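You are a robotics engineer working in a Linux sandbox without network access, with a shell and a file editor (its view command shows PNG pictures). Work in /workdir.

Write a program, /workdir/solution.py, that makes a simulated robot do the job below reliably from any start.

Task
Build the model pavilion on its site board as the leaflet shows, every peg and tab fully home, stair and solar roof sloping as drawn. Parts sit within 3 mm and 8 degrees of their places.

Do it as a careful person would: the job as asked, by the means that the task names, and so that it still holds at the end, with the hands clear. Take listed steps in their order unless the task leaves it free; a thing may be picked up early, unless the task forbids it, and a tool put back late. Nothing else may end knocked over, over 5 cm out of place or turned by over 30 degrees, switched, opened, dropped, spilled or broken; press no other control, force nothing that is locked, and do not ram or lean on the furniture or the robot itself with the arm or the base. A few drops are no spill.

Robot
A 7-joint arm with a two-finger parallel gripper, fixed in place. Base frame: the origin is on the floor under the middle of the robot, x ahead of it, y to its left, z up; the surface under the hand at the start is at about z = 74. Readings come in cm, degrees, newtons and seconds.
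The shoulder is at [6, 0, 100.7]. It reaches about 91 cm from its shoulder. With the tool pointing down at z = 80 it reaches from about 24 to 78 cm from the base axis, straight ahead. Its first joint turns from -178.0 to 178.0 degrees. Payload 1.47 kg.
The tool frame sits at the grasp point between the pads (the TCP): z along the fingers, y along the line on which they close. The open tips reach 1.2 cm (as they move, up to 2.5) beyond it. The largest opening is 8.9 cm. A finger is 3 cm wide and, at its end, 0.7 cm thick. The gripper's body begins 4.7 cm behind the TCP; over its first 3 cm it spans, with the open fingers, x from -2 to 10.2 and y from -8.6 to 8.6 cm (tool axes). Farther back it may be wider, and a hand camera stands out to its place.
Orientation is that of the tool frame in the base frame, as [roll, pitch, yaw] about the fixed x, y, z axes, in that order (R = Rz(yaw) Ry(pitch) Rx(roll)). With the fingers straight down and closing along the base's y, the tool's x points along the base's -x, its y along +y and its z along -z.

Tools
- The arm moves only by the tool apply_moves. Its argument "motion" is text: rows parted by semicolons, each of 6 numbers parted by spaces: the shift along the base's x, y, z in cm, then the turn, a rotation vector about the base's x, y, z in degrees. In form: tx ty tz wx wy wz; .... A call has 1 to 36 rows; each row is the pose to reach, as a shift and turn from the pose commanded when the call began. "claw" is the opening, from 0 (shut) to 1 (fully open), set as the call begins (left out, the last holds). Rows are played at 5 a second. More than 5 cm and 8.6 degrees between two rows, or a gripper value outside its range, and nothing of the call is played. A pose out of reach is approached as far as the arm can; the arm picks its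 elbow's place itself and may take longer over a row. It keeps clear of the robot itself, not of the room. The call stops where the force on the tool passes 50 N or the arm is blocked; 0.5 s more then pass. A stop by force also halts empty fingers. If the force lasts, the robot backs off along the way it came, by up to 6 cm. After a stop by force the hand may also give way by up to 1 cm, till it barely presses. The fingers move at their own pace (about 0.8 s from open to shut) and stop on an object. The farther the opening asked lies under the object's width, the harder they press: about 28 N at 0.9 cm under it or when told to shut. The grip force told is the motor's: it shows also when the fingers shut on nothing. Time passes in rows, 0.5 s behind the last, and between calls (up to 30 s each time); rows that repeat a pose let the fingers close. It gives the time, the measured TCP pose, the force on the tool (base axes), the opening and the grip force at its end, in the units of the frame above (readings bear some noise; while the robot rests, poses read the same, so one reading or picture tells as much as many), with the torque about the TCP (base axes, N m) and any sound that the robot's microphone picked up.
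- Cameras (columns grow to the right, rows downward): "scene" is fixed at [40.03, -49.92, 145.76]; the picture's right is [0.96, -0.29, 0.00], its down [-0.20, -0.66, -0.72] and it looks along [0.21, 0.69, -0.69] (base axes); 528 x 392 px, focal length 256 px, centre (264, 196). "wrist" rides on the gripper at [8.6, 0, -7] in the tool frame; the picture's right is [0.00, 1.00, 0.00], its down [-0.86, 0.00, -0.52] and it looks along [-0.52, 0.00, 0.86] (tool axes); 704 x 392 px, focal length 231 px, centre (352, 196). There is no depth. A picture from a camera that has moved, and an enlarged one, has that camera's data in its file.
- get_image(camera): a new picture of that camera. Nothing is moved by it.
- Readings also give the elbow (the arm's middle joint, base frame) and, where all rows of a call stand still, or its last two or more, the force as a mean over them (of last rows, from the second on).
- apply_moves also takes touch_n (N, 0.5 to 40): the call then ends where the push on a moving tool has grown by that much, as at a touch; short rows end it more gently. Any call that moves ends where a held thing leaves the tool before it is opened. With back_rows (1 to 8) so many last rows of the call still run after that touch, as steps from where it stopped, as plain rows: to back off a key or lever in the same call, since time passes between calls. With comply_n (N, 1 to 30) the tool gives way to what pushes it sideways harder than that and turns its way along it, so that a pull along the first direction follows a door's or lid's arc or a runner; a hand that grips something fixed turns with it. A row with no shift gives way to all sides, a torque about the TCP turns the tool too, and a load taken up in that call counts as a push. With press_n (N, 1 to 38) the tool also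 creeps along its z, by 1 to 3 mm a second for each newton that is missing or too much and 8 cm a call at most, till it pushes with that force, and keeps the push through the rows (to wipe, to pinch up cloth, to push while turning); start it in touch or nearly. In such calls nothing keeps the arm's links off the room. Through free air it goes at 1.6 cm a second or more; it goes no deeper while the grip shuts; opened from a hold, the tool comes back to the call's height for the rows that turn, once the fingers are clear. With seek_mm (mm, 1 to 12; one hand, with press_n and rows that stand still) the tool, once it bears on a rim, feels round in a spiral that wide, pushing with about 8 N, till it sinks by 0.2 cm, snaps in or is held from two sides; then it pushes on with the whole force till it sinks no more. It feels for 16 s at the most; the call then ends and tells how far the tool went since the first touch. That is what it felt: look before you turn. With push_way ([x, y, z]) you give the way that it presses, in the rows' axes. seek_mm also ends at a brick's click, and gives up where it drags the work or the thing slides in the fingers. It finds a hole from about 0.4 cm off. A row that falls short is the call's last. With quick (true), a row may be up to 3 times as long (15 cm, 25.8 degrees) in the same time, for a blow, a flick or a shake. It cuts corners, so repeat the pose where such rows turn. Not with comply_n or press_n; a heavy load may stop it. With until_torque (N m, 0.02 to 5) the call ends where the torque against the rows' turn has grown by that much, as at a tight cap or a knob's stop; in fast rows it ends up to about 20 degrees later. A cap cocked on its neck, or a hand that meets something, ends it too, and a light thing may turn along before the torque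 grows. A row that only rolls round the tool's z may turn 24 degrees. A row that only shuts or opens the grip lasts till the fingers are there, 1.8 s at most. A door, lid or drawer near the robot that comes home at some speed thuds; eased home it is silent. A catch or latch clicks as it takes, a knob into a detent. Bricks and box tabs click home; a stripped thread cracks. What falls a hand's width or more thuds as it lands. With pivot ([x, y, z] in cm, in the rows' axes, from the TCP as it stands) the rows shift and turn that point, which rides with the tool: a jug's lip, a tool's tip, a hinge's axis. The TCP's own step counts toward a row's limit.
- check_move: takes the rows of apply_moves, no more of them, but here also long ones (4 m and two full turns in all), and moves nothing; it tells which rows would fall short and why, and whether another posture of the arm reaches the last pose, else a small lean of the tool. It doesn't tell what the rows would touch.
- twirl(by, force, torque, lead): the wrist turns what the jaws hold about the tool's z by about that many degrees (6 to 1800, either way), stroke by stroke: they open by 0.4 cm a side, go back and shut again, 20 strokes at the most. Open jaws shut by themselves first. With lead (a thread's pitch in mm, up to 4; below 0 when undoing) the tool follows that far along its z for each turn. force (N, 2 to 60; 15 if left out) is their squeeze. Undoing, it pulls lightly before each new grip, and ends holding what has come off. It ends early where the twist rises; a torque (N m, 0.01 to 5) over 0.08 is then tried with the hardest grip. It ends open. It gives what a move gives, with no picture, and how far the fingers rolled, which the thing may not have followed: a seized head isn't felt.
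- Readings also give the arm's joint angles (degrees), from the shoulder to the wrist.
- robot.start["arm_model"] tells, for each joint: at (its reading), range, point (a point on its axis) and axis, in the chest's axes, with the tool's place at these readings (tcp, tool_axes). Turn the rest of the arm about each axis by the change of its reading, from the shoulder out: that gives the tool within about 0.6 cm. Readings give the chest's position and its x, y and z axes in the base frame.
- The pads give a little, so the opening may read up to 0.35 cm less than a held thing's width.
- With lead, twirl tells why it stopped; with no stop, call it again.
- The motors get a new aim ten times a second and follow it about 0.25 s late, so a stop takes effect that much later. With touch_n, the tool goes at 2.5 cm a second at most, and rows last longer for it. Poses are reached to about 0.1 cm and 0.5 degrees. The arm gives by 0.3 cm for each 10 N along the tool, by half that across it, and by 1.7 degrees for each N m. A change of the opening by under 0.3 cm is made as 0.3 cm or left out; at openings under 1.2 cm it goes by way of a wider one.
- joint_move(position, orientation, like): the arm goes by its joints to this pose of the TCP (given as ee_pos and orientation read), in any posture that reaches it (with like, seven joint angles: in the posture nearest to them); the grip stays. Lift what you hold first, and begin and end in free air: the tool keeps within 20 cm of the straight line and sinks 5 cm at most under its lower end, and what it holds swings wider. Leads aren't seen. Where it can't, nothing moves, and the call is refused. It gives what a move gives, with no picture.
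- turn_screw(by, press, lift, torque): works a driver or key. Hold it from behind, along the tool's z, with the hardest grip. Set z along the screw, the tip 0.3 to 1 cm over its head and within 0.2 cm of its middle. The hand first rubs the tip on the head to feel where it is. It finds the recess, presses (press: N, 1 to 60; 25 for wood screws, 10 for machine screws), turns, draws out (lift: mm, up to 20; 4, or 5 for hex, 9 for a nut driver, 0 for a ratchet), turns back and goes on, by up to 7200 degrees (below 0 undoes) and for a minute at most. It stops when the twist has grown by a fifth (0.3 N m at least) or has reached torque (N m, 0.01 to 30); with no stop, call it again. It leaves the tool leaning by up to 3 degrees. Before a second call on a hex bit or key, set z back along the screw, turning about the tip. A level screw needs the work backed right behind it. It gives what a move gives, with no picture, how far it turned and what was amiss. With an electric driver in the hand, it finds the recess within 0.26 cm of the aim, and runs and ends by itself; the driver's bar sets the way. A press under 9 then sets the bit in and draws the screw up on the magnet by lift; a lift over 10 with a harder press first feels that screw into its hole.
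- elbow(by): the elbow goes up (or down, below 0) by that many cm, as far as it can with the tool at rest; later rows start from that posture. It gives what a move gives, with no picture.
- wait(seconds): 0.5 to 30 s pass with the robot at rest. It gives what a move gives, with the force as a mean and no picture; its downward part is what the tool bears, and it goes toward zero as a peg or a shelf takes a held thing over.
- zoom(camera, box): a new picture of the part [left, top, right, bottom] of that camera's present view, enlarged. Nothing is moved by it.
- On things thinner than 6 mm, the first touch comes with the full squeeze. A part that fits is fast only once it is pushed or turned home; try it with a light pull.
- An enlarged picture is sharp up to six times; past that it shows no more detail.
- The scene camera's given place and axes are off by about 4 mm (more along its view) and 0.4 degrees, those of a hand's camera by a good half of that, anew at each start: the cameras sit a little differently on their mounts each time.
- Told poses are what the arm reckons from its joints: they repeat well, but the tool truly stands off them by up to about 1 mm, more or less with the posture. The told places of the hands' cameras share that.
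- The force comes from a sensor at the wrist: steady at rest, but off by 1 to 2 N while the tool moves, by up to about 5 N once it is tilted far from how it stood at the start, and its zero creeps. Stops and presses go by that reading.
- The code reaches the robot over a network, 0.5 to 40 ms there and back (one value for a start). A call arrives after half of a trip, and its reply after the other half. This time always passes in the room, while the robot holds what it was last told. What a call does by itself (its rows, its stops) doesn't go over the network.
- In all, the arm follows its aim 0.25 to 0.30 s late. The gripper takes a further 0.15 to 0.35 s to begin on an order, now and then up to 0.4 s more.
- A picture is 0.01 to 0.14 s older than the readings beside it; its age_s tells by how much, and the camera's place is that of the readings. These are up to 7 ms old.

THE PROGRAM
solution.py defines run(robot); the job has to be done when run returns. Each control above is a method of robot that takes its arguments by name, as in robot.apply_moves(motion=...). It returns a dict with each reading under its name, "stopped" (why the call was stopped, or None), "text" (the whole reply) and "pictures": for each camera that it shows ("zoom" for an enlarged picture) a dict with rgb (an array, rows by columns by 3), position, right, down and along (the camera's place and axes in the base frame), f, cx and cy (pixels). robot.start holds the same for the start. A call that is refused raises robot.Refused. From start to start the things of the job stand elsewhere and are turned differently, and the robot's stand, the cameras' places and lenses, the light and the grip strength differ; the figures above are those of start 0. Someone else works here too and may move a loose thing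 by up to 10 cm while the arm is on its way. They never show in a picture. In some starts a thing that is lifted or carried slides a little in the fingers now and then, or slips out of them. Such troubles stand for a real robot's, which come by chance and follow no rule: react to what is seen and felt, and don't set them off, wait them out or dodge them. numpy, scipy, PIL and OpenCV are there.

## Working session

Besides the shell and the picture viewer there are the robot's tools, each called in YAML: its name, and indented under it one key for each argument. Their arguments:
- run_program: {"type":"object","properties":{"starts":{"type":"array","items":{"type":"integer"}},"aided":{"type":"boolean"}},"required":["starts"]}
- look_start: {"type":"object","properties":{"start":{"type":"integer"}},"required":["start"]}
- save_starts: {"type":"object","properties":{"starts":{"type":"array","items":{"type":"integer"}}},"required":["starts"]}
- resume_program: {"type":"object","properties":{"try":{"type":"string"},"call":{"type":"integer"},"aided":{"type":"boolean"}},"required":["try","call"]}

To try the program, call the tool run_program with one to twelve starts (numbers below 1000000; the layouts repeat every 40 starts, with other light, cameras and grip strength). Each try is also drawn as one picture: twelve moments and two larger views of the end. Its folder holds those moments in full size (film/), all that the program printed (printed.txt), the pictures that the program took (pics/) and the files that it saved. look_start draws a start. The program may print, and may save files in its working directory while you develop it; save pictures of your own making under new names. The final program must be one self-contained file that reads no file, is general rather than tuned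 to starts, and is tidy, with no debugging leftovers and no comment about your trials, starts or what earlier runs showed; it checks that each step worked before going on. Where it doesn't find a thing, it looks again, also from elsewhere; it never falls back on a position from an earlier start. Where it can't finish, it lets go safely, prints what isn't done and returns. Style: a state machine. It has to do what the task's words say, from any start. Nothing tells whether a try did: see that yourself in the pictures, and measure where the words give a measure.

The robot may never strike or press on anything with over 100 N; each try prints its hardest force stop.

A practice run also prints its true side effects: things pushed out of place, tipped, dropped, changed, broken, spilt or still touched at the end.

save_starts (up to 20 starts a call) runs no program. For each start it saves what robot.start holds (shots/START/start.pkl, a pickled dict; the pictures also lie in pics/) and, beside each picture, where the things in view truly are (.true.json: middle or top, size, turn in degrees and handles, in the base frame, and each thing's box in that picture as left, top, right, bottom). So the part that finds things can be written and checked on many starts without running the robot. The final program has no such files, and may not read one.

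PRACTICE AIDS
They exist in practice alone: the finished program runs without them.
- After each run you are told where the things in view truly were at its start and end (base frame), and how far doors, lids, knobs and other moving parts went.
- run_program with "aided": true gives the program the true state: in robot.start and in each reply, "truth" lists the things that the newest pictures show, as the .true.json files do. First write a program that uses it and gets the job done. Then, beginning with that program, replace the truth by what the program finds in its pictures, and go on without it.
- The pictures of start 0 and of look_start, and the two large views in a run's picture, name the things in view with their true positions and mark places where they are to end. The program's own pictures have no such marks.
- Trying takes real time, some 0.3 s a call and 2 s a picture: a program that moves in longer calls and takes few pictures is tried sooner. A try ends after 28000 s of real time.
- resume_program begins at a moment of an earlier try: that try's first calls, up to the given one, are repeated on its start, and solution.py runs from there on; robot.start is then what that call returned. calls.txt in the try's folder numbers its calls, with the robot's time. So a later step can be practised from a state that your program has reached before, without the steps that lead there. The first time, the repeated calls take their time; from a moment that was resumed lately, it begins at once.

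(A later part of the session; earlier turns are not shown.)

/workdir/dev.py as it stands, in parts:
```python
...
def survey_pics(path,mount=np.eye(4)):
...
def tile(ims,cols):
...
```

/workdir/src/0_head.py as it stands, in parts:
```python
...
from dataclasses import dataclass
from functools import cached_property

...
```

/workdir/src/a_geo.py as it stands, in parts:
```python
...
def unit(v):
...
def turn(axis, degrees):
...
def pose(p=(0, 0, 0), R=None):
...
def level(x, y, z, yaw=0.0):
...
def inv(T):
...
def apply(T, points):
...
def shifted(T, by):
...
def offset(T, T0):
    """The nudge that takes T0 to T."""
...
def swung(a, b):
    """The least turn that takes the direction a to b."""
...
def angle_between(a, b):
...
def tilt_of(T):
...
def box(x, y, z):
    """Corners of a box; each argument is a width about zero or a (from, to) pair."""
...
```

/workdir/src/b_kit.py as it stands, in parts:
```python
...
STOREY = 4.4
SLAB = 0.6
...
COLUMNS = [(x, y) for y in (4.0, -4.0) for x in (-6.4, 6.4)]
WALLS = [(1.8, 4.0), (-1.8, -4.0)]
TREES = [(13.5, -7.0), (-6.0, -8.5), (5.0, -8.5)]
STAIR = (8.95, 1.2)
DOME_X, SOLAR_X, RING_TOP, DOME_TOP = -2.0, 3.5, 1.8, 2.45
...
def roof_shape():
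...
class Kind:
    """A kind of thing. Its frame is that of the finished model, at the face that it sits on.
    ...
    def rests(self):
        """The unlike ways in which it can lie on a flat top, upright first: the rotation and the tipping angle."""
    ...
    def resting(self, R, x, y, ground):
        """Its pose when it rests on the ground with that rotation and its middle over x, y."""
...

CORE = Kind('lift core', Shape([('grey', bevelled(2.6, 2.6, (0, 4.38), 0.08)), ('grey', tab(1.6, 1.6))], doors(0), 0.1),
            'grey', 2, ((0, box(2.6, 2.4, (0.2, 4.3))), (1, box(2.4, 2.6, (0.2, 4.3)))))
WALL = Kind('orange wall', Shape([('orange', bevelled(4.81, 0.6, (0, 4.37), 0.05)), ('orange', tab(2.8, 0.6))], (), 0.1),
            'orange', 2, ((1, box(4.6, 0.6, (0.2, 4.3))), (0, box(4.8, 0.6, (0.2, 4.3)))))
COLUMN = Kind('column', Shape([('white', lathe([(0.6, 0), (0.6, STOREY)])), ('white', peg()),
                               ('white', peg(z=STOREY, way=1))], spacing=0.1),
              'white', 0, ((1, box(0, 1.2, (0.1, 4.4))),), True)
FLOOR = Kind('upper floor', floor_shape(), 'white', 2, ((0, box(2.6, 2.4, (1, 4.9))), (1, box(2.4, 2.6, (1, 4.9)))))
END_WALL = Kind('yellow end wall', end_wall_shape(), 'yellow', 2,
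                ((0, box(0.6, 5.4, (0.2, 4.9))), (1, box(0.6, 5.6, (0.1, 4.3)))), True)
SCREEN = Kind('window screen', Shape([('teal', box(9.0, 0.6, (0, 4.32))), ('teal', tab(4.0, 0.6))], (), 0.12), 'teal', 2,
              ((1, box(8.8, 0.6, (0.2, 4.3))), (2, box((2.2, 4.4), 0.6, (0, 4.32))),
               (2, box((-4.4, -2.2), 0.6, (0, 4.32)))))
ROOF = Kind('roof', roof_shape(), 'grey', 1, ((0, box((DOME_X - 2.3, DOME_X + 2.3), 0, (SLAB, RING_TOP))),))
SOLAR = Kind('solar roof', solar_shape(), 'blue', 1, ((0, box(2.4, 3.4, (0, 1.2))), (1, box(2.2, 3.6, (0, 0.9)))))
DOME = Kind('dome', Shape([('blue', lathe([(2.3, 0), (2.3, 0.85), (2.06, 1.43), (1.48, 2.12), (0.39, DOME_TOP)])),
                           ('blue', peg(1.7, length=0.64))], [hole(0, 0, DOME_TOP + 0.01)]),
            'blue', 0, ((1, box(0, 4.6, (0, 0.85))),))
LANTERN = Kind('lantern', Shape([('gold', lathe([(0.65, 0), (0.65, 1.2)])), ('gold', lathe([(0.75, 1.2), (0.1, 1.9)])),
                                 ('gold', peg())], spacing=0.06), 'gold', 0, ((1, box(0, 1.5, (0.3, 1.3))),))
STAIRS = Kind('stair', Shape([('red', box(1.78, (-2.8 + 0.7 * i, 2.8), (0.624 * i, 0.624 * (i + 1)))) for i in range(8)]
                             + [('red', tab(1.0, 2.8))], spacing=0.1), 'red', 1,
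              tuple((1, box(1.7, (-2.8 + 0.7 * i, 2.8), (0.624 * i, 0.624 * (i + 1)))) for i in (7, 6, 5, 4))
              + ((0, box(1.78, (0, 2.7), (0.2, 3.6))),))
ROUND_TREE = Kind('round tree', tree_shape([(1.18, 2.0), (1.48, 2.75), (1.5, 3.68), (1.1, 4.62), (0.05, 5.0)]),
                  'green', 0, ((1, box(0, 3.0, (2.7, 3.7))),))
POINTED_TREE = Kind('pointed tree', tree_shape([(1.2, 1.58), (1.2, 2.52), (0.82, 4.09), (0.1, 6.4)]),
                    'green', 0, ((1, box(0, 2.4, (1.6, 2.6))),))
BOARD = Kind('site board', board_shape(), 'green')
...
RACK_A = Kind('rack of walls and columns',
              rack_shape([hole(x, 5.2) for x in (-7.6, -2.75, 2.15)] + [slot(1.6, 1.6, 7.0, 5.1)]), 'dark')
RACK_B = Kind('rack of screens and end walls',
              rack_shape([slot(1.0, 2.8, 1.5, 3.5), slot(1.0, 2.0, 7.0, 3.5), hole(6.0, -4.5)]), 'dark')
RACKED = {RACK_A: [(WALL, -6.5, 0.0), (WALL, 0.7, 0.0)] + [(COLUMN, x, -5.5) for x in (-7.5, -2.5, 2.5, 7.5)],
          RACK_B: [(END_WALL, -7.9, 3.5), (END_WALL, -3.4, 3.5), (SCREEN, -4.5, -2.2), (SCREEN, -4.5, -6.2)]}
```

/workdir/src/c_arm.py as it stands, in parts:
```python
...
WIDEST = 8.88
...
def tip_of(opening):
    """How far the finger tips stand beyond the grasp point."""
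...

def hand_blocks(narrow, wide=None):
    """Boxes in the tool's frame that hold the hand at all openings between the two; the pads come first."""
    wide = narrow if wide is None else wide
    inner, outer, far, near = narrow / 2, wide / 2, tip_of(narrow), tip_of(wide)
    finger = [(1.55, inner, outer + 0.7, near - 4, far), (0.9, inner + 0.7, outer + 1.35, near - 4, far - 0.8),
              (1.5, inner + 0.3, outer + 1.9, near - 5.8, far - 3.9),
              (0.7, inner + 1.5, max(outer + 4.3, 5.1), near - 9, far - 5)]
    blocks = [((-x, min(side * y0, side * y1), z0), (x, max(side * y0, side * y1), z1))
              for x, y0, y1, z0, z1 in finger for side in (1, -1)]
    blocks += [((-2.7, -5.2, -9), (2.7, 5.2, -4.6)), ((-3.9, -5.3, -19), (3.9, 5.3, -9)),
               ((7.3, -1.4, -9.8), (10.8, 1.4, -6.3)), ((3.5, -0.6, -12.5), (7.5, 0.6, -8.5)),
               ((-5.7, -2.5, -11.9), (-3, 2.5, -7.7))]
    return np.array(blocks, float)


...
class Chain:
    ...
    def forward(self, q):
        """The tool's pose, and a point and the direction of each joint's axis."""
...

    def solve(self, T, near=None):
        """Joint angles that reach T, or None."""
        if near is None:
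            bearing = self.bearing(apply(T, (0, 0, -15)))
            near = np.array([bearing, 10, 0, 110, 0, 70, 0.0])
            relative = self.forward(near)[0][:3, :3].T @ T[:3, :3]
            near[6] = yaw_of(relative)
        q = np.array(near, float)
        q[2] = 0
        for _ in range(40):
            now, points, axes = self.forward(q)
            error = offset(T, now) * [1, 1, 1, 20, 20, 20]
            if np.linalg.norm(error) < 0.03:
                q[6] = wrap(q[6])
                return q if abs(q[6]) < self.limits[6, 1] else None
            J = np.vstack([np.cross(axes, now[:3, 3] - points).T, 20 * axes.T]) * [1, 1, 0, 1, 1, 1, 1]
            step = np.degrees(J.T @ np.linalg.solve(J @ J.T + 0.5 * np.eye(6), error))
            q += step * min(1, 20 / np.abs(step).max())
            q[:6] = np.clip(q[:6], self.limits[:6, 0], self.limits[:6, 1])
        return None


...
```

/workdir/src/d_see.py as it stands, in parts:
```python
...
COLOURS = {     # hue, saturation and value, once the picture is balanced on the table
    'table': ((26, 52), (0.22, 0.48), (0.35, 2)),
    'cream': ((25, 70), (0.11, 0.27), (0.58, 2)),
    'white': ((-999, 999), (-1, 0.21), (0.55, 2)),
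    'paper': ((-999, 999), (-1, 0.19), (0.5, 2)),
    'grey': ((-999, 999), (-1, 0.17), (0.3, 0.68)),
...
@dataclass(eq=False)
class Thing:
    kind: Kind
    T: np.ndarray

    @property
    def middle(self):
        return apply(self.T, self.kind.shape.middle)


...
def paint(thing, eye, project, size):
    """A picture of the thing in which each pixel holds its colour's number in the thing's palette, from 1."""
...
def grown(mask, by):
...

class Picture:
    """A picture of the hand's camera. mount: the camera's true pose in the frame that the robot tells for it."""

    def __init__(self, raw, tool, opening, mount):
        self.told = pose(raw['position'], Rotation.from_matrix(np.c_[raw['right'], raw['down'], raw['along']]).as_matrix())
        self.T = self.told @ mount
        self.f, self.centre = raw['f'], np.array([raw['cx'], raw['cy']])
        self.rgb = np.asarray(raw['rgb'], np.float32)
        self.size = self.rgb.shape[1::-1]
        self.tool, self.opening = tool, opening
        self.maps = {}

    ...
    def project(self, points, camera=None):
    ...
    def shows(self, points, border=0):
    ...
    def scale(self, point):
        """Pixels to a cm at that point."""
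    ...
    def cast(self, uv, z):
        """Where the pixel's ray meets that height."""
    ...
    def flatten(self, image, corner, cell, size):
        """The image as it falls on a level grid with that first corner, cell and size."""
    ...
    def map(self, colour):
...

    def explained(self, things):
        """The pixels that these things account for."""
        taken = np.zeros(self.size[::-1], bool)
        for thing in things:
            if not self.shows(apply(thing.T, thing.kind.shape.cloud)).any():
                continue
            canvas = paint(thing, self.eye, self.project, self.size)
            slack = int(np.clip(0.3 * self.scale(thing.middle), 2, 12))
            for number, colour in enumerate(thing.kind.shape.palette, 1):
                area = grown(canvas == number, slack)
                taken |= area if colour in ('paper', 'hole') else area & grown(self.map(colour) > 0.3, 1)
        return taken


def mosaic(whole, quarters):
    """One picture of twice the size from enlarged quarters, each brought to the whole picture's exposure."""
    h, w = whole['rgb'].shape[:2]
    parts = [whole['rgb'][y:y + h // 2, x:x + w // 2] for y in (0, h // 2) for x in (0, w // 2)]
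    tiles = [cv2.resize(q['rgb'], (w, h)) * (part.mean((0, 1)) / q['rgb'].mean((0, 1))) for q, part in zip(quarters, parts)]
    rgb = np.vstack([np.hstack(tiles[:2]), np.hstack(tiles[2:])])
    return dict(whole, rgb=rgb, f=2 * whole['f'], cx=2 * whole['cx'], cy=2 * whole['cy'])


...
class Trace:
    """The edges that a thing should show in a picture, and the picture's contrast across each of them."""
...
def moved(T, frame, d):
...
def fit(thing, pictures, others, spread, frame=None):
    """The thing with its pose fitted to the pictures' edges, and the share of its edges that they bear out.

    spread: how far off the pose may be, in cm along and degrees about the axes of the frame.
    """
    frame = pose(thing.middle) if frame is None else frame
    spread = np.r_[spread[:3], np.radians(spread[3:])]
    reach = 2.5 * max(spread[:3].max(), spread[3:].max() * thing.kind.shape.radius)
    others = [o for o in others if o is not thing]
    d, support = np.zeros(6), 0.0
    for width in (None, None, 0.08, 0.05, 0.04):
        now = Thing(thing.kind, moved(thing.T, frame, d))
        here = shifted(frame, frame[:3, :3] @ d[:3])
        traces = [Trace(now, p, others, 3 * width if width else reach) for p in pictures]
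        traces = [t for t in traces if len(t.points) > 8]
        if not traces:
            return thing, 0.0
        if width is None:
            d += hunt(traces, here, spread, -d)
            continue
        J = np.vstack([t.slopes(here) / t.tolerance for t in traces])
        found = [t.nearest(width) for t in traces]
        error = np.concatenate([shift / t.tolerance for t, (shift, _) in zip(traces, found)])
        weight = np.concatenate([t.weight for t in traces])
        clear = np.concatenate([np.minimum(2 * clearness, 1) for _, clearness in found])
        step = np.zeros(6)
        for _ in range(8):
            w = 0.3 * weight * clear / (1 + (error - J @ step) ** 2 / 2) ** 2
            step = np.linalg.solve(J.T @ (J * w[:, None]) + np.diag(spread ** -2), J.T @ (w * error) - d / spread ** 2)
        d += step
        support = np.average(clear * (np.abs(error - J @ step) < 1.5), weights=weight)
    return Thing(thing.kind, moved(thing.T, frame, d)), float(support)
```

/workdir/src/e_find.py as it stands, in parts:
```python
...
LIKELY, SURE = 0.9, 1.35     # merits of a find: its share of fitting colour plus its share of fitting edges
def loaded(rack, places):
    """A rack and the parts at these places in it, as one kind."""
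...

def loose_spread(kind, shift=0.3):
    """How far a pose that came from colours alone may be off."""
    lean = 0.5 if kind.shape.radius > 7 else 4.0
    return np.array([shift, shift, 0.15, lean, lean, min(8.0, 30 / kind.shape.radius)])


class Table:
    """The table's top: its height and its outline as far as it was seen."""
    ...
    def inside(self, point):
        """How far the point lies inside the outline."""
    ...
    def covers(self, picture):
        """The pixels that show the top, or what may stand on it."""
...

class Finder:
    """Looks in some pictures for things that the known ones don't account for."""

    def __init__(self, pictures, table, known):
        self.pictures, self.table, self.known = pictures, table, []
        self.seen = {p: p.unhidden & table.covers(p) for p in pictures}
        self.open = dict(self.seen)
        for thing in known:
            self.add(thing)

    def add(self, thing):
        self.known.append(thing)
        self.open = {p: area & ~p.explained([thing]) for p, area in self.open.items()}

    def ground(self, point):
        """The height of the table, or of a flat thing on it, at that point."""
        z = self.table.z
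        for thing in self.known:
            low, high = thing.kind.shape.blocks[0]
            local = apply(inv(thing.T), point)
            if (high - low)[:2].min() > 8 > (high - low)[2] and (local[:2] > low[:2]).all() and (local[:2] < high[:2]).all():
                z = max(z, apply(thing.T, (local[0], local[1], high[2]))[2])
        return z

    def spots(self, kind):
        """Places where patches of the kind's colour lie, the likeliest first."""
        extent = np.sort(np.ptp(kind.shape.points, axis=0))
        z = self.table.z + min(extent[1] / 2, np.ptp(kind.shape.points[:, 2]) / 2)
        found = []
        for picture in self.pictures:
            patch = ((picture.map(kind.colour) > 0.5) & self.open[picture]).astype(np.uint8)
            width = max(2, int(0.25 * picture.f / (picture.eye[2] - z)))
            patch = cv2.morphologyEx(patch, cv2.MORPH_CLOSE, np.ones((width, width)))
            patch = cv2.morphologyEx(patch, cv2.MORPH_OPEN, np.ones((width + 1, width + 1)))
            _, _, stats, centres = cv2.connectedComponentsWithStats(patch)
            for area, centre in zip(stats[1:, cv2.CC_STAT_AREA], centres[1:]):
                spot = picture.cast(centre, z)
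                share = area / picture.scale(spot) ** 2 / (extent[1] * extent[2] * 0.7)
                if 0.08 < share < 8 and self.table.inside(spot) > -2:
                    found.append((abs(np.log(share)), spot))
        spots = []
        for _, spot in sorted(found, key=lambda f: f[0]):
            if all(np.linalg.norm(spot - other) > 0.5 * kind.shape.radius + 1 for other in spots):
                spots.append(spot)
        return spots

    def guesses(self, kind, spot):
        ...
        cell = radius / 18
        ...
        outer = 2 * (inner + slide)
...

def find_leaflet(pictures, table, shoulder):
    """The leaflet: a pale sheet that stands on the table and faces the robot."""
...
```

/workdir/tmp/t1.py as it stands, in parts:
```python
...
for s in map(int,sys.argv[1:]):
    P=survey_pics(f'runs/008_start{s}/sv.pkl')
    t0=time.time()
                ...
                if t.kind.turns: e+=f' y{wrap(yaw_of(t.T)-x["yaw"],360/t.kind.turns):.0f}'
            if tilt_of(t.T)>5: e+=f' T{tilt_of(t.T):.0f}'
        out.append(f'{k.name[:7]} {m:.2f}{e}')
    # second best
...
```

View /workdir/tmp/m.png

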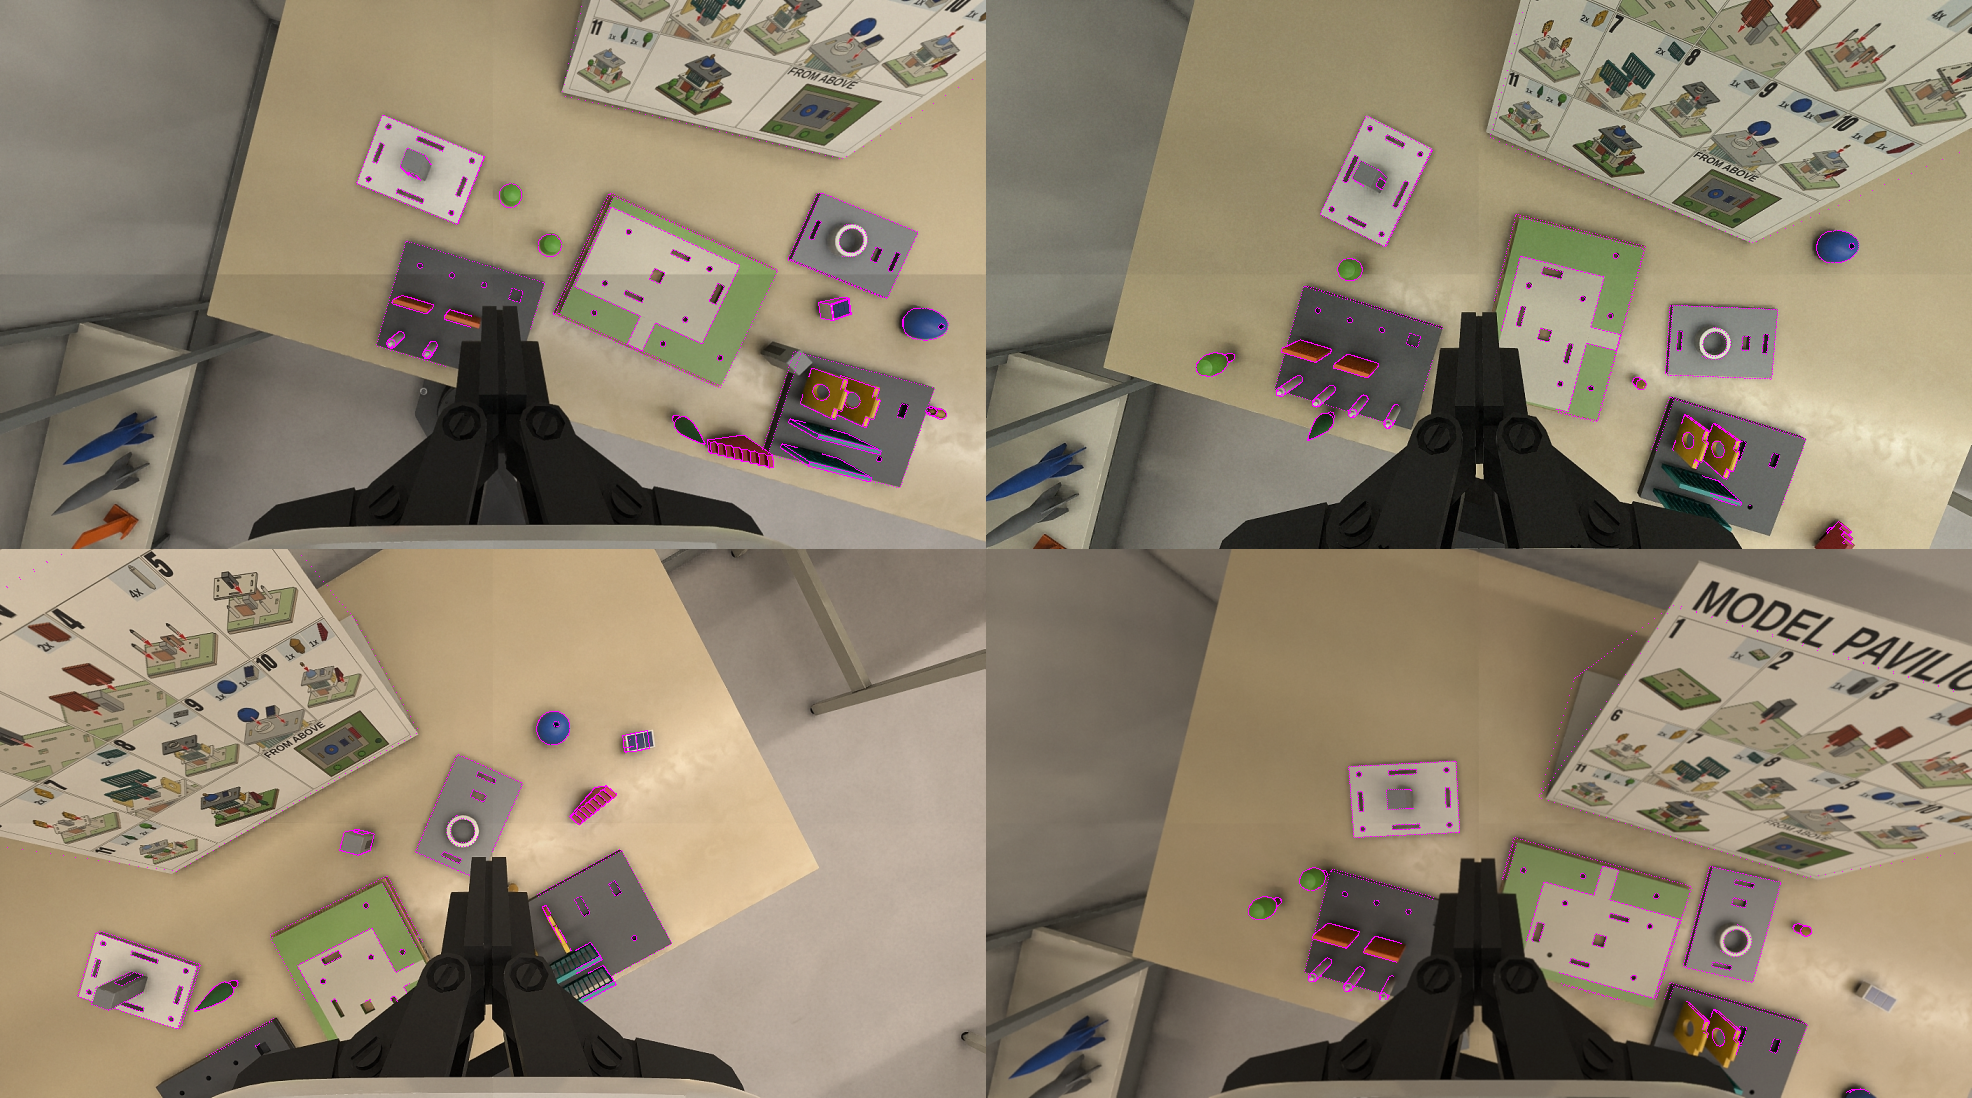

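```bash
cd /workdir && python3 - <<'EOF'
s=open('src/d_see.py').read()
s=s.replace('''class Thing:
    kind: Kind
    T: np.ndarray
''','''class Thing:
    """A thing at a pose. edges: how many points of its edges the last fit looked for; support: the share it found."""
    kind: Kind
    T: np.ndarray
    support: float = 0.0
    edges: float = 0.0
''')
s=s.replace('''    """The thing with its pose fitted to the pictures' edges, and the share of its edges that they bear out.
''','''    """A copy of the thing with its pose fitted to the edges in the pictures.
''')
s=s.replace("            return thing, 0.0\n","            return Thing(thing.kind, thing.T)\n")
s=s.replace("    d, support = np.zeros(6), 0.0\n","    d = np.zeros(6)\n")
s=s.replace('''        support = np.average(clear * (np.abs(error - J @ step) < 1.5), weights=weight)
    return Thing(thing.kind, moved(thing.T, frame, d)), float(support)''','''    support = np.average(clear * (np.abs(error - J @ step) < 1.5), weights=weight)
    return Thing(thing.kind, moved(thing.T, frame, d), float(support), float(weight.sum()))''')
i=s.index('    def explained(self'); j=s.index('def mosaic')
s=s[:i]+'''    def explained(self, thing):
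        """The pixels that the thing accounts for."""
        key = (thing.kind, thing.T.tobytes())
        if key not in self.maps:
            taken = np.zeros(self.size[::-1], bool)
            if self.shows(apply(thing.T, thing.kind.shape.cloud)).any():
                canvas = paint(thing, self.eye, self.project, self.size)
                slack = int(np.clip(0.3 * self.scale(thing.middle), 2, 8))
                for number, colour in enumerate(thing.kind.shape.palette, 1):
                    area = grown(canvas == number, slack)
                    taken |= area if colour in ('paper', 'hole') else area & grown(self.map(colour) > 0.3, 1)
            self.maps[key] = np.packbits(taken)
        return np.unpackbits(self.maps[key], count=self.rgb[..., 0].size).reshape(self.size[::-1]) > 0


'''+s[j:]
s=s.replace('''    def __init__(self, raw, tool, opening, mount):
        self.told = pose(raw['position'], Rotation.from_matrix(np.c_[raw['right'], raw['down'], raw['along']]).as_matrix())
        self.T = self.told @ mount
''','''    def __init__(self, raw, tool, opening, mount):
        self.told = camera_of(raw)
        self.T = self.told @ mount
''')
s=s.replace('''class Picture:''','''def camera_of(raw):
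    return pose(raw['position'], Rotation.from_matrix(np.c_[raw['right'], raw['down'], raw['along']]).as_matrix())


class Picture:''')
open('src/d_see.py','w').write(s)

s=open('src/e_find.py').read()
i=s.index('class Finder'); j=s.index('def find_leaflet')
s=s[:i]+'''class Finder:
    """Looks in some pictures for things that the known ones don't account for."""

    def __init__(self, pictures, table, known):
        self.pictures, self.table, self.known = pictures, table, list(known)
        self.seen = {p: p.unhidden & table.covers(p) for p in pictures}
        self.open = {p: ~np.logical_or.reduce([~self.seen[p]] + [p.explained(t) for t in known]) for p in pictures}

    def ground(self, point):
        """The height of the table, or of a flat thing on it, at that point."""
        z = self.table.z
        for thing in self.known:
            low, high = thing.kind.shape.blocks[0]
            local = apply(inv(thing.T), point)
            if (high - low)[:2].min() > 8 > (high - low)[2] and (local[:2] > low[:2]).all() and (local[:2] < high[:2]).all():
                z = max(z, apply(thing.T, (local[0], local[1], high[2]))[2])
        return z

    def spots(self, kind):
        """Places where patches of the kind's colour lie, the likeliest first."""
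        extent = np.sort(np.ptp(kind.shape.points, axis=0))
        z = self.table.z + min(extent[1] / 2, np.ptp(kind.shape.points[:, 2]) / 2)
        found = []
        for picture in self.pictures:
            patch = ((picture.map(kind.colour) > 0.5) & self.open[picture]).astype(np.uint8)
            width = max(2, int(0.25 * picture.f / (picture.eye[2] - z)))
            patch = cv2.morphologyEx(patch, cv2.MORPH_CLOSE, np.ones((width, width)))
            patch = cv2.morphologyEx(patch, cv2.MORPH_OPEN, np.ones((width + 1, width + 1)))
            _, _, stats, centres = cv2.connectedComponentsWithStats(patch)
            for area, centre in zip(stats[1:, cv2.CC_STAT_AREA], centres[1:]):
                spot = picture.cast(centre, z)
                share = area / picture.scale(spot) ** 2 / (extent[1] * extent[2] * 0.7)
                if 0.08 < share < 8 and self.table.inside(spot) > -2:
                    found.append((min(share, 1 / share), spot))
        spots, near = [], 0.5 * kind.shape.radius + 1
        votes = [sum(v for v, other in found if np.linalg.norm(spot - other) < near) + vote for vote, spot in found]
        for i in np.argsort(votes)[::-1]:
            if all(np.linalg.norm(found[i][1] - other) > near for other in spots):
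                spots.append(found[i][1])
        return spots

    def match(self, things, spot, slide):
        """Slides each thing by up to that far to where its colours fit best: (gain, share that fits, thing)."""
        kind = things[0].kind
        palette, cell = kind.shape.palette, kind.shape.radius / 18
        inner, slide = 30, int(slide / cell)
        outer = 2 * (inner + slide)
        corner = spot - np.array([1, 1, 0]) * outer / 2 * cell
        views = []
        showing = [p for p in self.pictures if p.shows(spot, -kind.shape.radius * p.scale(spot) / 2)]
        for picture in sorted(showing, key=lambda p: np.linalg.norm(p.eye - spot))[:4]:
            maps = {c: picture.flatten(picture.map(c), corner, cell, (outer, outer)) for c in palette + [kind.colour]}
            seen, unclaimed = (picture.flatten(m[picture].astype(np.uint8), corner, cell, (outer, outer)).astype(np.float32)
                               for m in (self.seen, self.open))
            mine = np.max(list(maps.values()), 0)
            layers = [np.clip((4 * maps[c] + 2 * mine) / 3 - 1, -1 if c == kind.colour else -0.25, 1) * (c in COLOURS)
                      for c in palette] + [-maps[kind.colour]]
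            views.append((picture.eye, [layer * unclaimed for layer in layers] + [seen]))
        found = []
        for thing in things if views else ():
            gain, area, whole = 0, 0, 1
            for eye, layers in views:
                canvas = paint(thing, eye, lambda p: (dropped(p, eye, spot[2]) - spot)[:, :2] / cell + inner, (2 * inner,) * 2)
                masks = [canvas == n + 1 for n in range(len(palette))] + [grown(canvas, 4) & (canvas == 0), canvas > 0]
                sums = [cv2.matchTemplate(layer, mask.astype(np.float32), cv2.TM_CCORR) for layer, mask in zip(layers, masks)]
                gain, area, whole = gain + sum(sums[:-1]), area + sums[-1], max(whole, masks[-1].sum())
            row, column = np.unravel_index(np.argmax(gain), gain.shape)
            slid = Thing(kind, shifted(thing.T, np.array([column - slide, row - slide, 0]) * cell))
            found.append((float(gain[row, column]), float(gain[row, column] / max(area[row, column], 0.5 * whole)), slid))
        return sorted(found, key=lambda f: -f[0])

    def merit(self, thing):
        """How well a fitted thing suits the pictures."""
        return thing.support + sum(share for _, share, _ in self.match([thing], thing.middle, 0))

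    def guesses(self, kind, spot):
        """The kind resting at the spot in every way."""
        step = 15 if kind.shape.radius < 7 else 7.5
        for R, _ in kind.rests[:1] if kind.shape.radius > 12 else kind.rests:
            period = 360 if abs(R[2, 2]) < 0.999 else 360 / kind.turns if kind.turns else 1
            for yaw in np.arange(0, period, step):
                yield Thing(kind, kind.resting(turn(Z, yaw) @ R, *spot[:2], self.ground(spot)))

    def possible(self, thing):
        """Whether the thing is on the table and takes no known thing's room."""
        shape = thing.kind.shape
        inner = apply(thing.T, shape.middle + 0.7 * (shape.cloud - shape.middle))
        taken = np.zeros(len(inner), bool)
        for other in self.known:
            for solid in other.kind.shape.solids:
                taken |= solid.depth(apply(inv(other.T), inner)) > 0.1
        return self.table.inside(thing.middle) > -1 and taken.mean() < 0.12

    def at(self, kind, spot):
        """The best thing of that kind near the spot and its merit."""
        guesses = self.match(list(self.guesses(kind, spot)), spot, 0.7 * kind.shape.radius + 1.2)
        tried, fitted = [], []
        for gain, share, guess in guesses:
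            if len(tried) == 6 or share < 0.1 or gain < 0.7 * guesses[0][0]:
                break
            if self.possible(guess) and all(apart(kind, guess.T, T)[1] > 25 for T in tried):
                tried.append(guess.T)
                fitted.append(fit(guess, self.pictures, self.known, loose_spread(kind)))
        if not fitted:
            return None, 0.0
        most = max(t.edges for t in fitted) + 1
        rated = [(self.merit(t), t) for t in fitted]
        merit, thing = max(rated, key=lambda r: r[0] + (r[1].support - 0.4) * r[1].edges / most)
        return thing, merit

    def find(self, kind, near=None, within=np.inf):
        """The best thing of that kind and its merit."""
        spots = [s for s in self.spots(kind) if near is None or np.linalg.norm((s - near)[:2]) < within]
        best = None, 0.0
        for spot in spots[:6]:
            best = max(best, self.at(kind, spot), key=lambda found: found[1])
            if best[1] > SURE:
                break
        return best


'''+s[j:]
s=s.replace('''def loose_spread(''','''def dropped(points, eye, z):
    """Where the lines from the eye through the points meet that height."""
    return eye + (points - eye) * (z - eye[2]) / np.minimum(points[:, 2:] - eye[2], -0.5)


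def loose_spread(''')
open('src/e_find.py','w').write(s)

s=open('src/b_kit.py').read()
s=s.replace('''

CORE = Kind(''','''

def aligned(kind, T, to):
    """Of the poses that are the same as T for this kind, the one nearest to the other pose."""
    T = max((T @ S for S in kind.symmetries), key=lambda P: np.trace(P[:3, :3].T @ to[:3, :3]))
    return T if kind.turns else pose(T[:3, 3], swung(to[:3, 2], T[:3, 2]) @ to[:3, :3])


def apart(kind, T, other):
    """How far two poses of a kind differ: its middle in cm and its turn in degrees."""
    T = aligned(kind, T, other)
    return (np.linalg.norm(apply(T, kind.shape.middle) - apply(other, kind.shape.middle)),
            np.degrees(np.linalg.norm(offset(T, other)[3:])))


CORE = Kind(''',1)
s=s.replace("""ROOF = Kind('roof', roof_shape(), 'grey', 1, ((0, box((DOME_X - 2.3, DOME_X + 2.3), 0, (SLAB, RING_TOP))),))""",
"""ROOF = Kind('roof', roof_shape(), 'grey', 1, ((0, box(4.6, 0, (SLAB, RING_TOP)) + DOME_X * X),
                                              (1, box(0, 4.6, (SLAB, RING_TOP)) + DOME_X * X)))""")
s=s.rstrip()+'''
FLOOR_Z, ROOF_Z = STOREY, 2 * STOREY + SLAB
LEAFLET_STEPS = (       # each part, what it sits on, and its place in the board's frame
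    [(CORE, BOARD, level(0, 0, 0))]
    + [(WALL, BOARD, level(x, y, 0)) for x, y in WALLS]
    + [(COLUMN, BOARD, level(x, y, 0)) for x, y in COLUMNS]
    + [(FLOOR, BOARD, level(0, 0, FLOOR_Z))]
    + [(END_WALL, FLOOR, level(x, 0, FLOOR_Z + SLAB)) for x in (-6.4, 6.4)]
    + [(SCREEN, FLOOR, level(0, y, FLOOR_Z + SLAB)) for y in (4, -4)]
    + [(ROOF, FLOOR, level(0, 0, ROOF_Z)),
       (DOME, ROOF, level(DOME_X, 0, ROOF_Z + RING_TOP)),
       (SOLAR, ROOF, level(SOLAR_X, 0, ROOF_Z + SLAB)),
       (LANTERN, DOME, level(DOME_X, 0, ROOF_Z + RING_TOP + DOME_TOP)),
       (STAIRS, BOARD, level(*STAIR, 0))]
    + [(kind, BOARD, level(x, y, 0)) for kind, (x, y) in zip((POINTED_TREE, ROUND_TREE, ROUND_TREE), TREES)])
'''
open('src/b_kit.py','w').write(s)
EOF
cat > src/f_plan.py <<'EOF'

# ---------------------------------------------------------------- keeping clear
CORNERS = np.array(list(itertools.product((0, 1), repeat=3)))


class Room:
    """The things to keep clear of."""

    def __init__(self, table, things):
        self.table = table
        self.points = np.vstack([apply(t.T, t.kind.shape.cloud) for t in things])
        solids = [(t.T, s) for t in things for s in t.kind.shape.solids if len(s.planes) < 30 and s.hull.volume > 8]
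        self.planes = np.stack([np.resize(s.planes, (30, 4)) @ inv(T) for T, s in solids])
        self.bounds = np.array([(apply(T, s.points).min(0), apply(T, s.points).max(0)) for T, s in solids])

    def nearness(self, points, limit):
        """The least distance of the points from the table and from the large solids, up to the limit."""
        near = (self.bounds[:, 0] < points.max(0) + limit).all(1) & (self.bounds[:, 1] > points.min(0) - limit).all(1)
        planes = self.planes[near]
        distances = (planes[..., :3] @ points.T + planes[..., 3:]).max(1)
        return min(distances.min(initial=limit), points[:, 2].min() - self.table.z)

    def gap(self, T, blocks, limit=2.0):
        """The least distance of boxes in the frame T from all things, up to the limit."""
        gap = self.nearness(apply(T, blocks[:, CORNERS, np.arange(3)].reshape(-1, 3)), limit)
        if gap < 0:
            return gap
        local = apply(inv(T), self.points)
        local = local[((local > blocks[:, 0].min(0) - limit) & (local < blocks[:, 1].max(0) + limit)).all(1)]
        outside = np.maximum(np.maximum(blocks[:, None, 0] - local, local - blocks[:, None, 1]), 0)
        return min(gap, np.sqrt((outside ** 2).sum(2).min(initial=limit ** 2)))

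    def arm_gap(self, chain, q):
        """The same for the wrist and the forearm, taken as a string of balls."""
        T, joints, _ = chain.forward(q)
        balls = np.vstack([apply(T, [(0, 0, -20), (0, 0, -27)]), np.linspace(joints[5], joints[3], 6)])
        return self.nearness(balls, 12.0) - 7.0


def route(room, chain, start, goal, hand, load=None, lowest=6.5, margin=1.3):
    """Poses from start to goal: up, round the robot over all that is in the way, and down. None if there is no way.

    load: the pose in the tool's frame and the boxes of what the hand carries.
    """
    q0, q1 = chain.solve(start, limited=False), chain.solve(goal)
    if q0 is None or q1 is None:
        return None
    a, b = (np.array([np.linalg.norm((T[:3, 3] - chain.shoulder)[:2]), chain.bearing(T[:3, 3]), T[2, 3]]) for T in (start, goal))
    length = np.hypot(b[0] - a[0], np.radians(b[1] - a[1]) * max(a[0], b[0]))
    shares = np.linspace(0, 1, int(max(length / 2, np.abs(q1 - q0)[4:].max() / 6, 1)) + 2)
    postures = [q0 + s * (q1 - q0) for s in shares]
    turns = [start[:3, :3]] + [chain.forward(q)[0][:3, :3] for q in postures[1:-1]] + [goal[:3, :3]]
    bodies = [(np.eye(4), hand)] + ([] if load is None else [load])

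    def clear(T, far):
        low = min(apply(T @ H, blocks[:, CORNERS, np.arange(3)].reshape(-1, 3))[:, 2].min() for H, blocks in bodies)
        return (low > room.table.z + lowest or not far) and all(room.gap(T @ H, blocks) > margin for H, blocks in bodies)

    for pull in (0, 6, 14, 24):
        path = []
        for s, R in zip(shares, turns):
            r, bearing, z = a + s * (b - a)
            r = max(r - pull * min(1, 3 * s, 3 * (1 - s)), min(r, 30))
            T = pose(np.r_[chain.shoulder[:2] + r * turn(Z, bearing)[:2, 0], z], R)
            while T[2, 3] < room.table.z + 45 and not clear(T, min(s, 1 - s) * length > 4):
                T = shifted(T, Z)
            path.append(T)
        heights = maximum_filter1d([T[2, 3] for T in path], 3)
        heights = np.minimum(np.maximum.accumulate(heights), np.maximum.accumulate(heights[::-1])[::-1])
        path = [shifted(T, Z * (z - T[2, 3])) for T, z in zip(path, heights)]
        solved = [chain.solve(T, q, limited=False) for T, q in zip(path[::2], postures[::2])]
        if heights.max() < max(a[2], b[2], room.table.z + 28) + 1 and all(
                q is not None and room.arm_gap(chain, q) > 0.5 for q in solved):
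            return path
    return None


# ---------------------------------------------------------------- grasps
HOVER = 6.5     # how far over a grasp the hand stops to look
STEEPEST = 68   # the tool's largest lean


@dataclass(eq=False)
class Grasp:
    G: np.ndarray       # the tool's pose in the part's frame
    width: float
    cost: float


@dataclass(eq=False)
class Hold:
    """A grasp on a part at some pose: which of the part's like poses it is for, and how wide the fingers may open."""
    grasp: Grasp
    T: np.ndarray
    play: float
    cost: float

    @property
    def tool(self):
        return self.T @ self.grasp.G


@lru_cache(None)
def grasps_of(kind):
    """Ways to take the kind between the pads, rated by the patch that they touch."""
    found = []
    for rank, (axis, corners) in enumerate(kind.grips):
        low, high = corners.min(0), corners.max(0)
        width, centre = (high - low)[axis], (low + high) / 2
        grid = [[centre[i]] if i == axis else np.linspace(low[i], high[i], int((high - low)[i] / 0.1) + 1) for i in range(3)]
        face = np.array(list(itertools.product(*grid)))
        for side, angle in itertools.product((1, -1), range(0, 360, 15)):
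            y = side * np.eye(3)[axis]
            z = turn(y, angle) @ (X if axis == 2 else -Z)
            R = np.c_[np.cross(y, z), y, z]
            local = (face - centre) @ R
            for aside, depth in itertools.product((0, -0.5, 0.5, -1, 1, -1.5, 1.5, -2.5, 2.5), (0.4, 0.6, 0.8, 1.0, 1.4, 1.9, 2.5)):
                under = local[np.abs(local[:, 0] - aside) < 1.45]
                if len(under) < 4:
                    continue
                tip = under[:, 2].min() + depth
                patch = under[under[:, 2] < tip + 0.01]
                body = (kind.shape.cloud - centre) @ R
                if len(patch) < 4 or tip - body[np.abs(body[:, 0] - aside) < 2.9, 2].min() > 3.6 + 2.5 * (width > 2):
                    continue
                lever = np.linalg.norm((centre + R @ patch.mean(0))[:2])
                size = np.sqrt(patch.var(0).sum())
                cost = 0.4 * rank + 0.35 / min(size, 1.0) + 0.3 * lever + 0.35 * abs(aside - patch[:, 0].mean())
                found.append(Grasp(pose(centre + R @ (aside, 0, tip - tip_of(width)), R), width, cost))
    return found


class Planner:
    """Chooses grasps that suit both where a part is and where it is to go."""

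    def __init__(self, chain, room):
        self.chain, self.room = chain, room
        self.postures = {}

    def posture_cost(self, tool):
        """How awkward the pose is for the arm, at the work and over it."""
        key = (tool[:3].round(1) * [1, 1, 1, 0.1]).round(1).tobytes()
        if key not in self.postures:
            outward = unit((tool[:3, 3] - self.chain.shoulder) * [1, 1, 0])
            q, cost = None, 0.0
            for by in (-1.5 * outward, 1.5 * outward + 11 * Z):
                q = self.chain.solve(shifted(tool, by), q)
                if q is None or self.room.arm_gap(self.chain, q) < 1:
                    cost = np.inf
                    break
                cost += (0.25 * (q[6] / 120) ** 2 + max(abs(q[6]) - 150, 0) / 8 + max(45 - q[3], q[3] - 165, 0) / 20
                         + max(20 - abs(q[5]), 0) / 15 + max(abs(q[4]) - 60, 0) / 40)
            self.postures[key] = cost
        return self.postures[key]

    def hold(self, kind, T, grasp, budget=np.inf):
        """The best way to have the hand in that grasp on the part at T, or None."""
        best = None
        for like in self.like_poses(kind, T):
            tool = like @ grasp.G
            lean = angle_between(tool[:3, 2], -Z)
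            cost = (lean / 30) ** 2 + (tool[2, 1] / 0.3) ** 2
            if lean > STEEPEST or cost >= budget or self.room.gap(tool, hand_blocks(grasp.width)[:2], 0.2) < 0.1:
                continue
            cost += self.posture_cost(tool)
            for play in (1.3, 0.9, 0.6) if cost < budget else ():
                blocks = hand_blocks(grasp.width - 0.1, min(grasp.width + play, WIDEST))
                tips, gap = self.room.gap(tool, blocks[:2]), self.room.gap(tool, blocks[2:], 1.2)
                for up in (0.7, 2, 3.5, 5, 7) if min(tips, gap) > 0.1 else ():
                    gap = min(gap, self.room.gap(shifted(tool, up * Z), blocks, 1.2))
                total = cost + 1.3 - play + 1.5 * max(0.4 - tips, 0) + 2.5 * max(0.7 - gap, 0)
                if tips > 0.1 and gap > 0.15 and total < budget:
                    best, budget = Hold(grasp, like, play, total), total
                if gap > 0.7:
                    break
        return best

    @staticmethod
    def like_poses(kind, T):
        """The poses that are the same as T; a round part that lies is rolled so that its y is level."""
        if not kind.turns and abs(T[2, 2]) < 0.99:
            y = unit(np.cross(Z, T[:3, 2]))
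            T = pose(T[:3, 3], np.c_[np.cross(y, T[:3, 2]), y, T[:3, 2]])
        return [T @ S for S in kind.symmetries]

    def transfer(self, kind, source, target, budget=np.inf, barred=()):
        """The best pair of holds with one grasp on the part at both poses, or None."""
        grasps = [g for g in grasps_of(kind) if g not in barred]
        ways = np.array([g.G[:3, 2] for g in grasps])
        least = np.array([g.cost for g in grasps])
        for T in (source, target):
            down = np.max([-(ways @ like[2, :3]) for like in self.like_poses(kind, T)], 0)
            lean = np.degrees(np.arccos(np.clip(down, -1, 1)))
            least += np.where(lean > STEEPEST, np.inf, (lean / 30) ** 2)
        best = None
        for i in np.argsort(least):
            if least[i] >= budget:
                break
            take = self.hold(kind, source, grasps[i], budget - grasps[i].cost)
            put = take and self.hold(kind, target, grasps[i], budget - grasps[i].cost - take.cost)
            if put:
                best, budget = (take, put), grasps[i].cost + take.cost + put.cost - 0.05
        return best
EOF
python3 - <<'EOF'
s=open('/workdir/src/0_head.py').read()
s=s.replace("import cached_property","import cached_property, lru_cache")
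open('/workdir/src/0_head.py','w').write(s)
s=open('/workdir/src/c_arm.py').read()
s=s.replace('''    def solve(self, T, near=None):
        """Joint angles that reach T, or None."""''','''    def solve(self, T, near=None, limited=True):
        """Joint angles that reach T, or None. limited: whether the last joint has to keep off its ends."""''')
s=s.replace("return q if abs(q[6]) < self.limits[6, 1] else None","return None if limited and abs(q[6]) > self.limits[6, 1] - 4 else q")
s=s.replace('''def hand_blocks(narrow''','''@lru_cache(4096)
def hand_blocks(narrow''')
open('/workdir/src/c_arm.py','w').write(s)
EOF
cat > tmp/t3.py <<'EOF'
exec(open('dev.py').read())
for s in map(int,sys.argv[1:]):
    P=survey_pics(f'runs/008_start{s}/sv.pkl')
    tb=Table(74.0,P,np.array([-100,-120.]))
    sc,lf=find_leaflet(P,tb,np.array([6,0,100])); out=[]
    K=[lf]; t0=time.time()
    for k in (BOARD,RACK_A,RACK_B,FLOOR,ROOF,DOME,STAIRS,ROUND_TREE,ROUND_TREE,POINTED_TREE,SOLAR,CORE,LANTERN):
        F=Finder(P,tb,K)
        if k in RACKED:
            pl=[(kk,level(x,y,0)) for kk,x,y in RACKED[k]]; t,m=F.find(loaded(k,pl))
            if m>LIKELY: K+=[Thing(k,t.T)]+[Thing(kk,t.T@T) for kk,T in pl]
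        else:
            t,m=F.find(k)
            if m>LIKELY: K.append(t)
        out.append(f'{k.name[:7]} {m:.2f}'+(f' T{tilt_of(t.T):.0f}' if t and tilt_of(t.T)>5 else ''))
    print(s,'; '.join(out),round(time.time()-t0))
    names={k:n for n,k in globals().items() if isinstance(k,Kind) and n.isupper()}
    pickle.dump((tb.outline,[(names[t.kind],t.T) for t in K]),open(f'tmp/w{s}.pkl','wb'))
EOF
export OMP_NUM_THREADS=1 OPENBLAS_NUM_THREADS=1; (python3 tmp/t3.py 0 1 2  > tmp/o1.txt 2>&1 &  python3 tmp/t3.py 4 8 5 > tmp/o2.txt 2>&1; wait); cat tmp/o1.txt tmp/o2.txt
```

```text
0 site bo 1.65; rack of 1.55; rack of 1.56; upper f 1.53; roof 1.56; dome 1.59; stair 1.41 T7; round t 1.78; round t 1.69; pointed 1.32; solar r 1.15; lift co 1.17; lantern 1.40 14
1 site bo 1.61; rack of 1.54; rack of 1.59; upper f 1.49; roof 1.59; dome 1.75; stair 1.38; round t 1.73; round t 1.76; pointed 1.51; solar r 1.14 T169; lift co 0.99; lantern 1.53 12
2 site bo 1.44; rack of 1.49; rack of 1.32; upper f 1.43; roof 1.55; dome 1.56; stair 1.08; round t 1.42; round t 1.40; pointed 1.17; solar r 1.20; lift co 1.31 T90; lantern 1.09 T84 16
4 site bo 1.63; rack of 1.54; rack of 1.47; upper f 1.43; roof 1.63; dome 1.66; stair 1.34; round t 1.59; round t 1.72; pointed 1.48; solar r 1.11; lift co 1.29; lantern 1.35 13
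8 site bo 1.54; rack of 1.56; rack of 1.44; upper f 1.49; roof 1.59; dome 1.49; stair 1.15 T84; round t 1.49; round t 0.84 T90; pointed 1.30; solar r 0.97; lift co 1.36; lantern 0.81 T172 15
5 site bo 1.32; rack of 1.50; rack of 1.46; upper f 1.36; roof 1.59; dome 1.42; stair 1.21; round t 1.72; round t 1.67; pointed 1.39; solar r 0.68 T89; lift co 0.98; lantern 1.15 13
```

```bash
cd /workdir && cat >> dev.py <<'EOF'
def world(s):
    o,K=pickle.load(open(f'tmp/w{s}.pkl','rb')); tb=Table.__new__(Table); tb.z=74.0; tb.outline=o
    return tb,[Thing(globals()[n],T) for n,T in K]
def crop(p,t,things=None,size=240,half=None):
    c=p.project(t.middle); h=(half or t.kind.shape.radius*1.5+0.8)*p.scale(t.middle); k=size/2/h
    M=np.array([[k,0,size/2-k*c[0]+0.5*k-0.5],[0,k,size/2-k*c[1]+0.5*k-0.5]])
    im=cv2.warpAffine(np.clip(p.rgb,0,255).astype(np.uint8)[...,::-1].copy(),M,(size,size),flags=cv2.INTER_CUBIC)
    tr=Trace(t,p,[o for o in things or [] if o is not t],0.1)
    for u,v in (tr.uv-c)*k+size/2:
        if 0<=u<size and 0<=v<size: im[int(v),int(u)]=(255,0,255)
    return im
EOF
cat > tmp/t4.py <<'EOF'
exec(open('dev.py').read())
ims=[]
for s,k in ((1,SOLAR),(2,CORE),(8,STAIRS),(2,LANTERN),(8,LANTERN),(5,SOLAR),(1,CORE),(5,CORE)):
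    P=survey_pics(f'runs/008_start{s}/sv.pkl'); tb,K=world(s)
    t=[t for t in K if t.kind is k]
    t=t[0] if t else Finder(P,tb,K).find(k)[0]
    ims+=[crop(p,t,K) for p in P]
cv2.imwrite('tmp/m.png',tile(ims,6))
EOF
python3 tmp/t4.py
```

```text
(no output)
```

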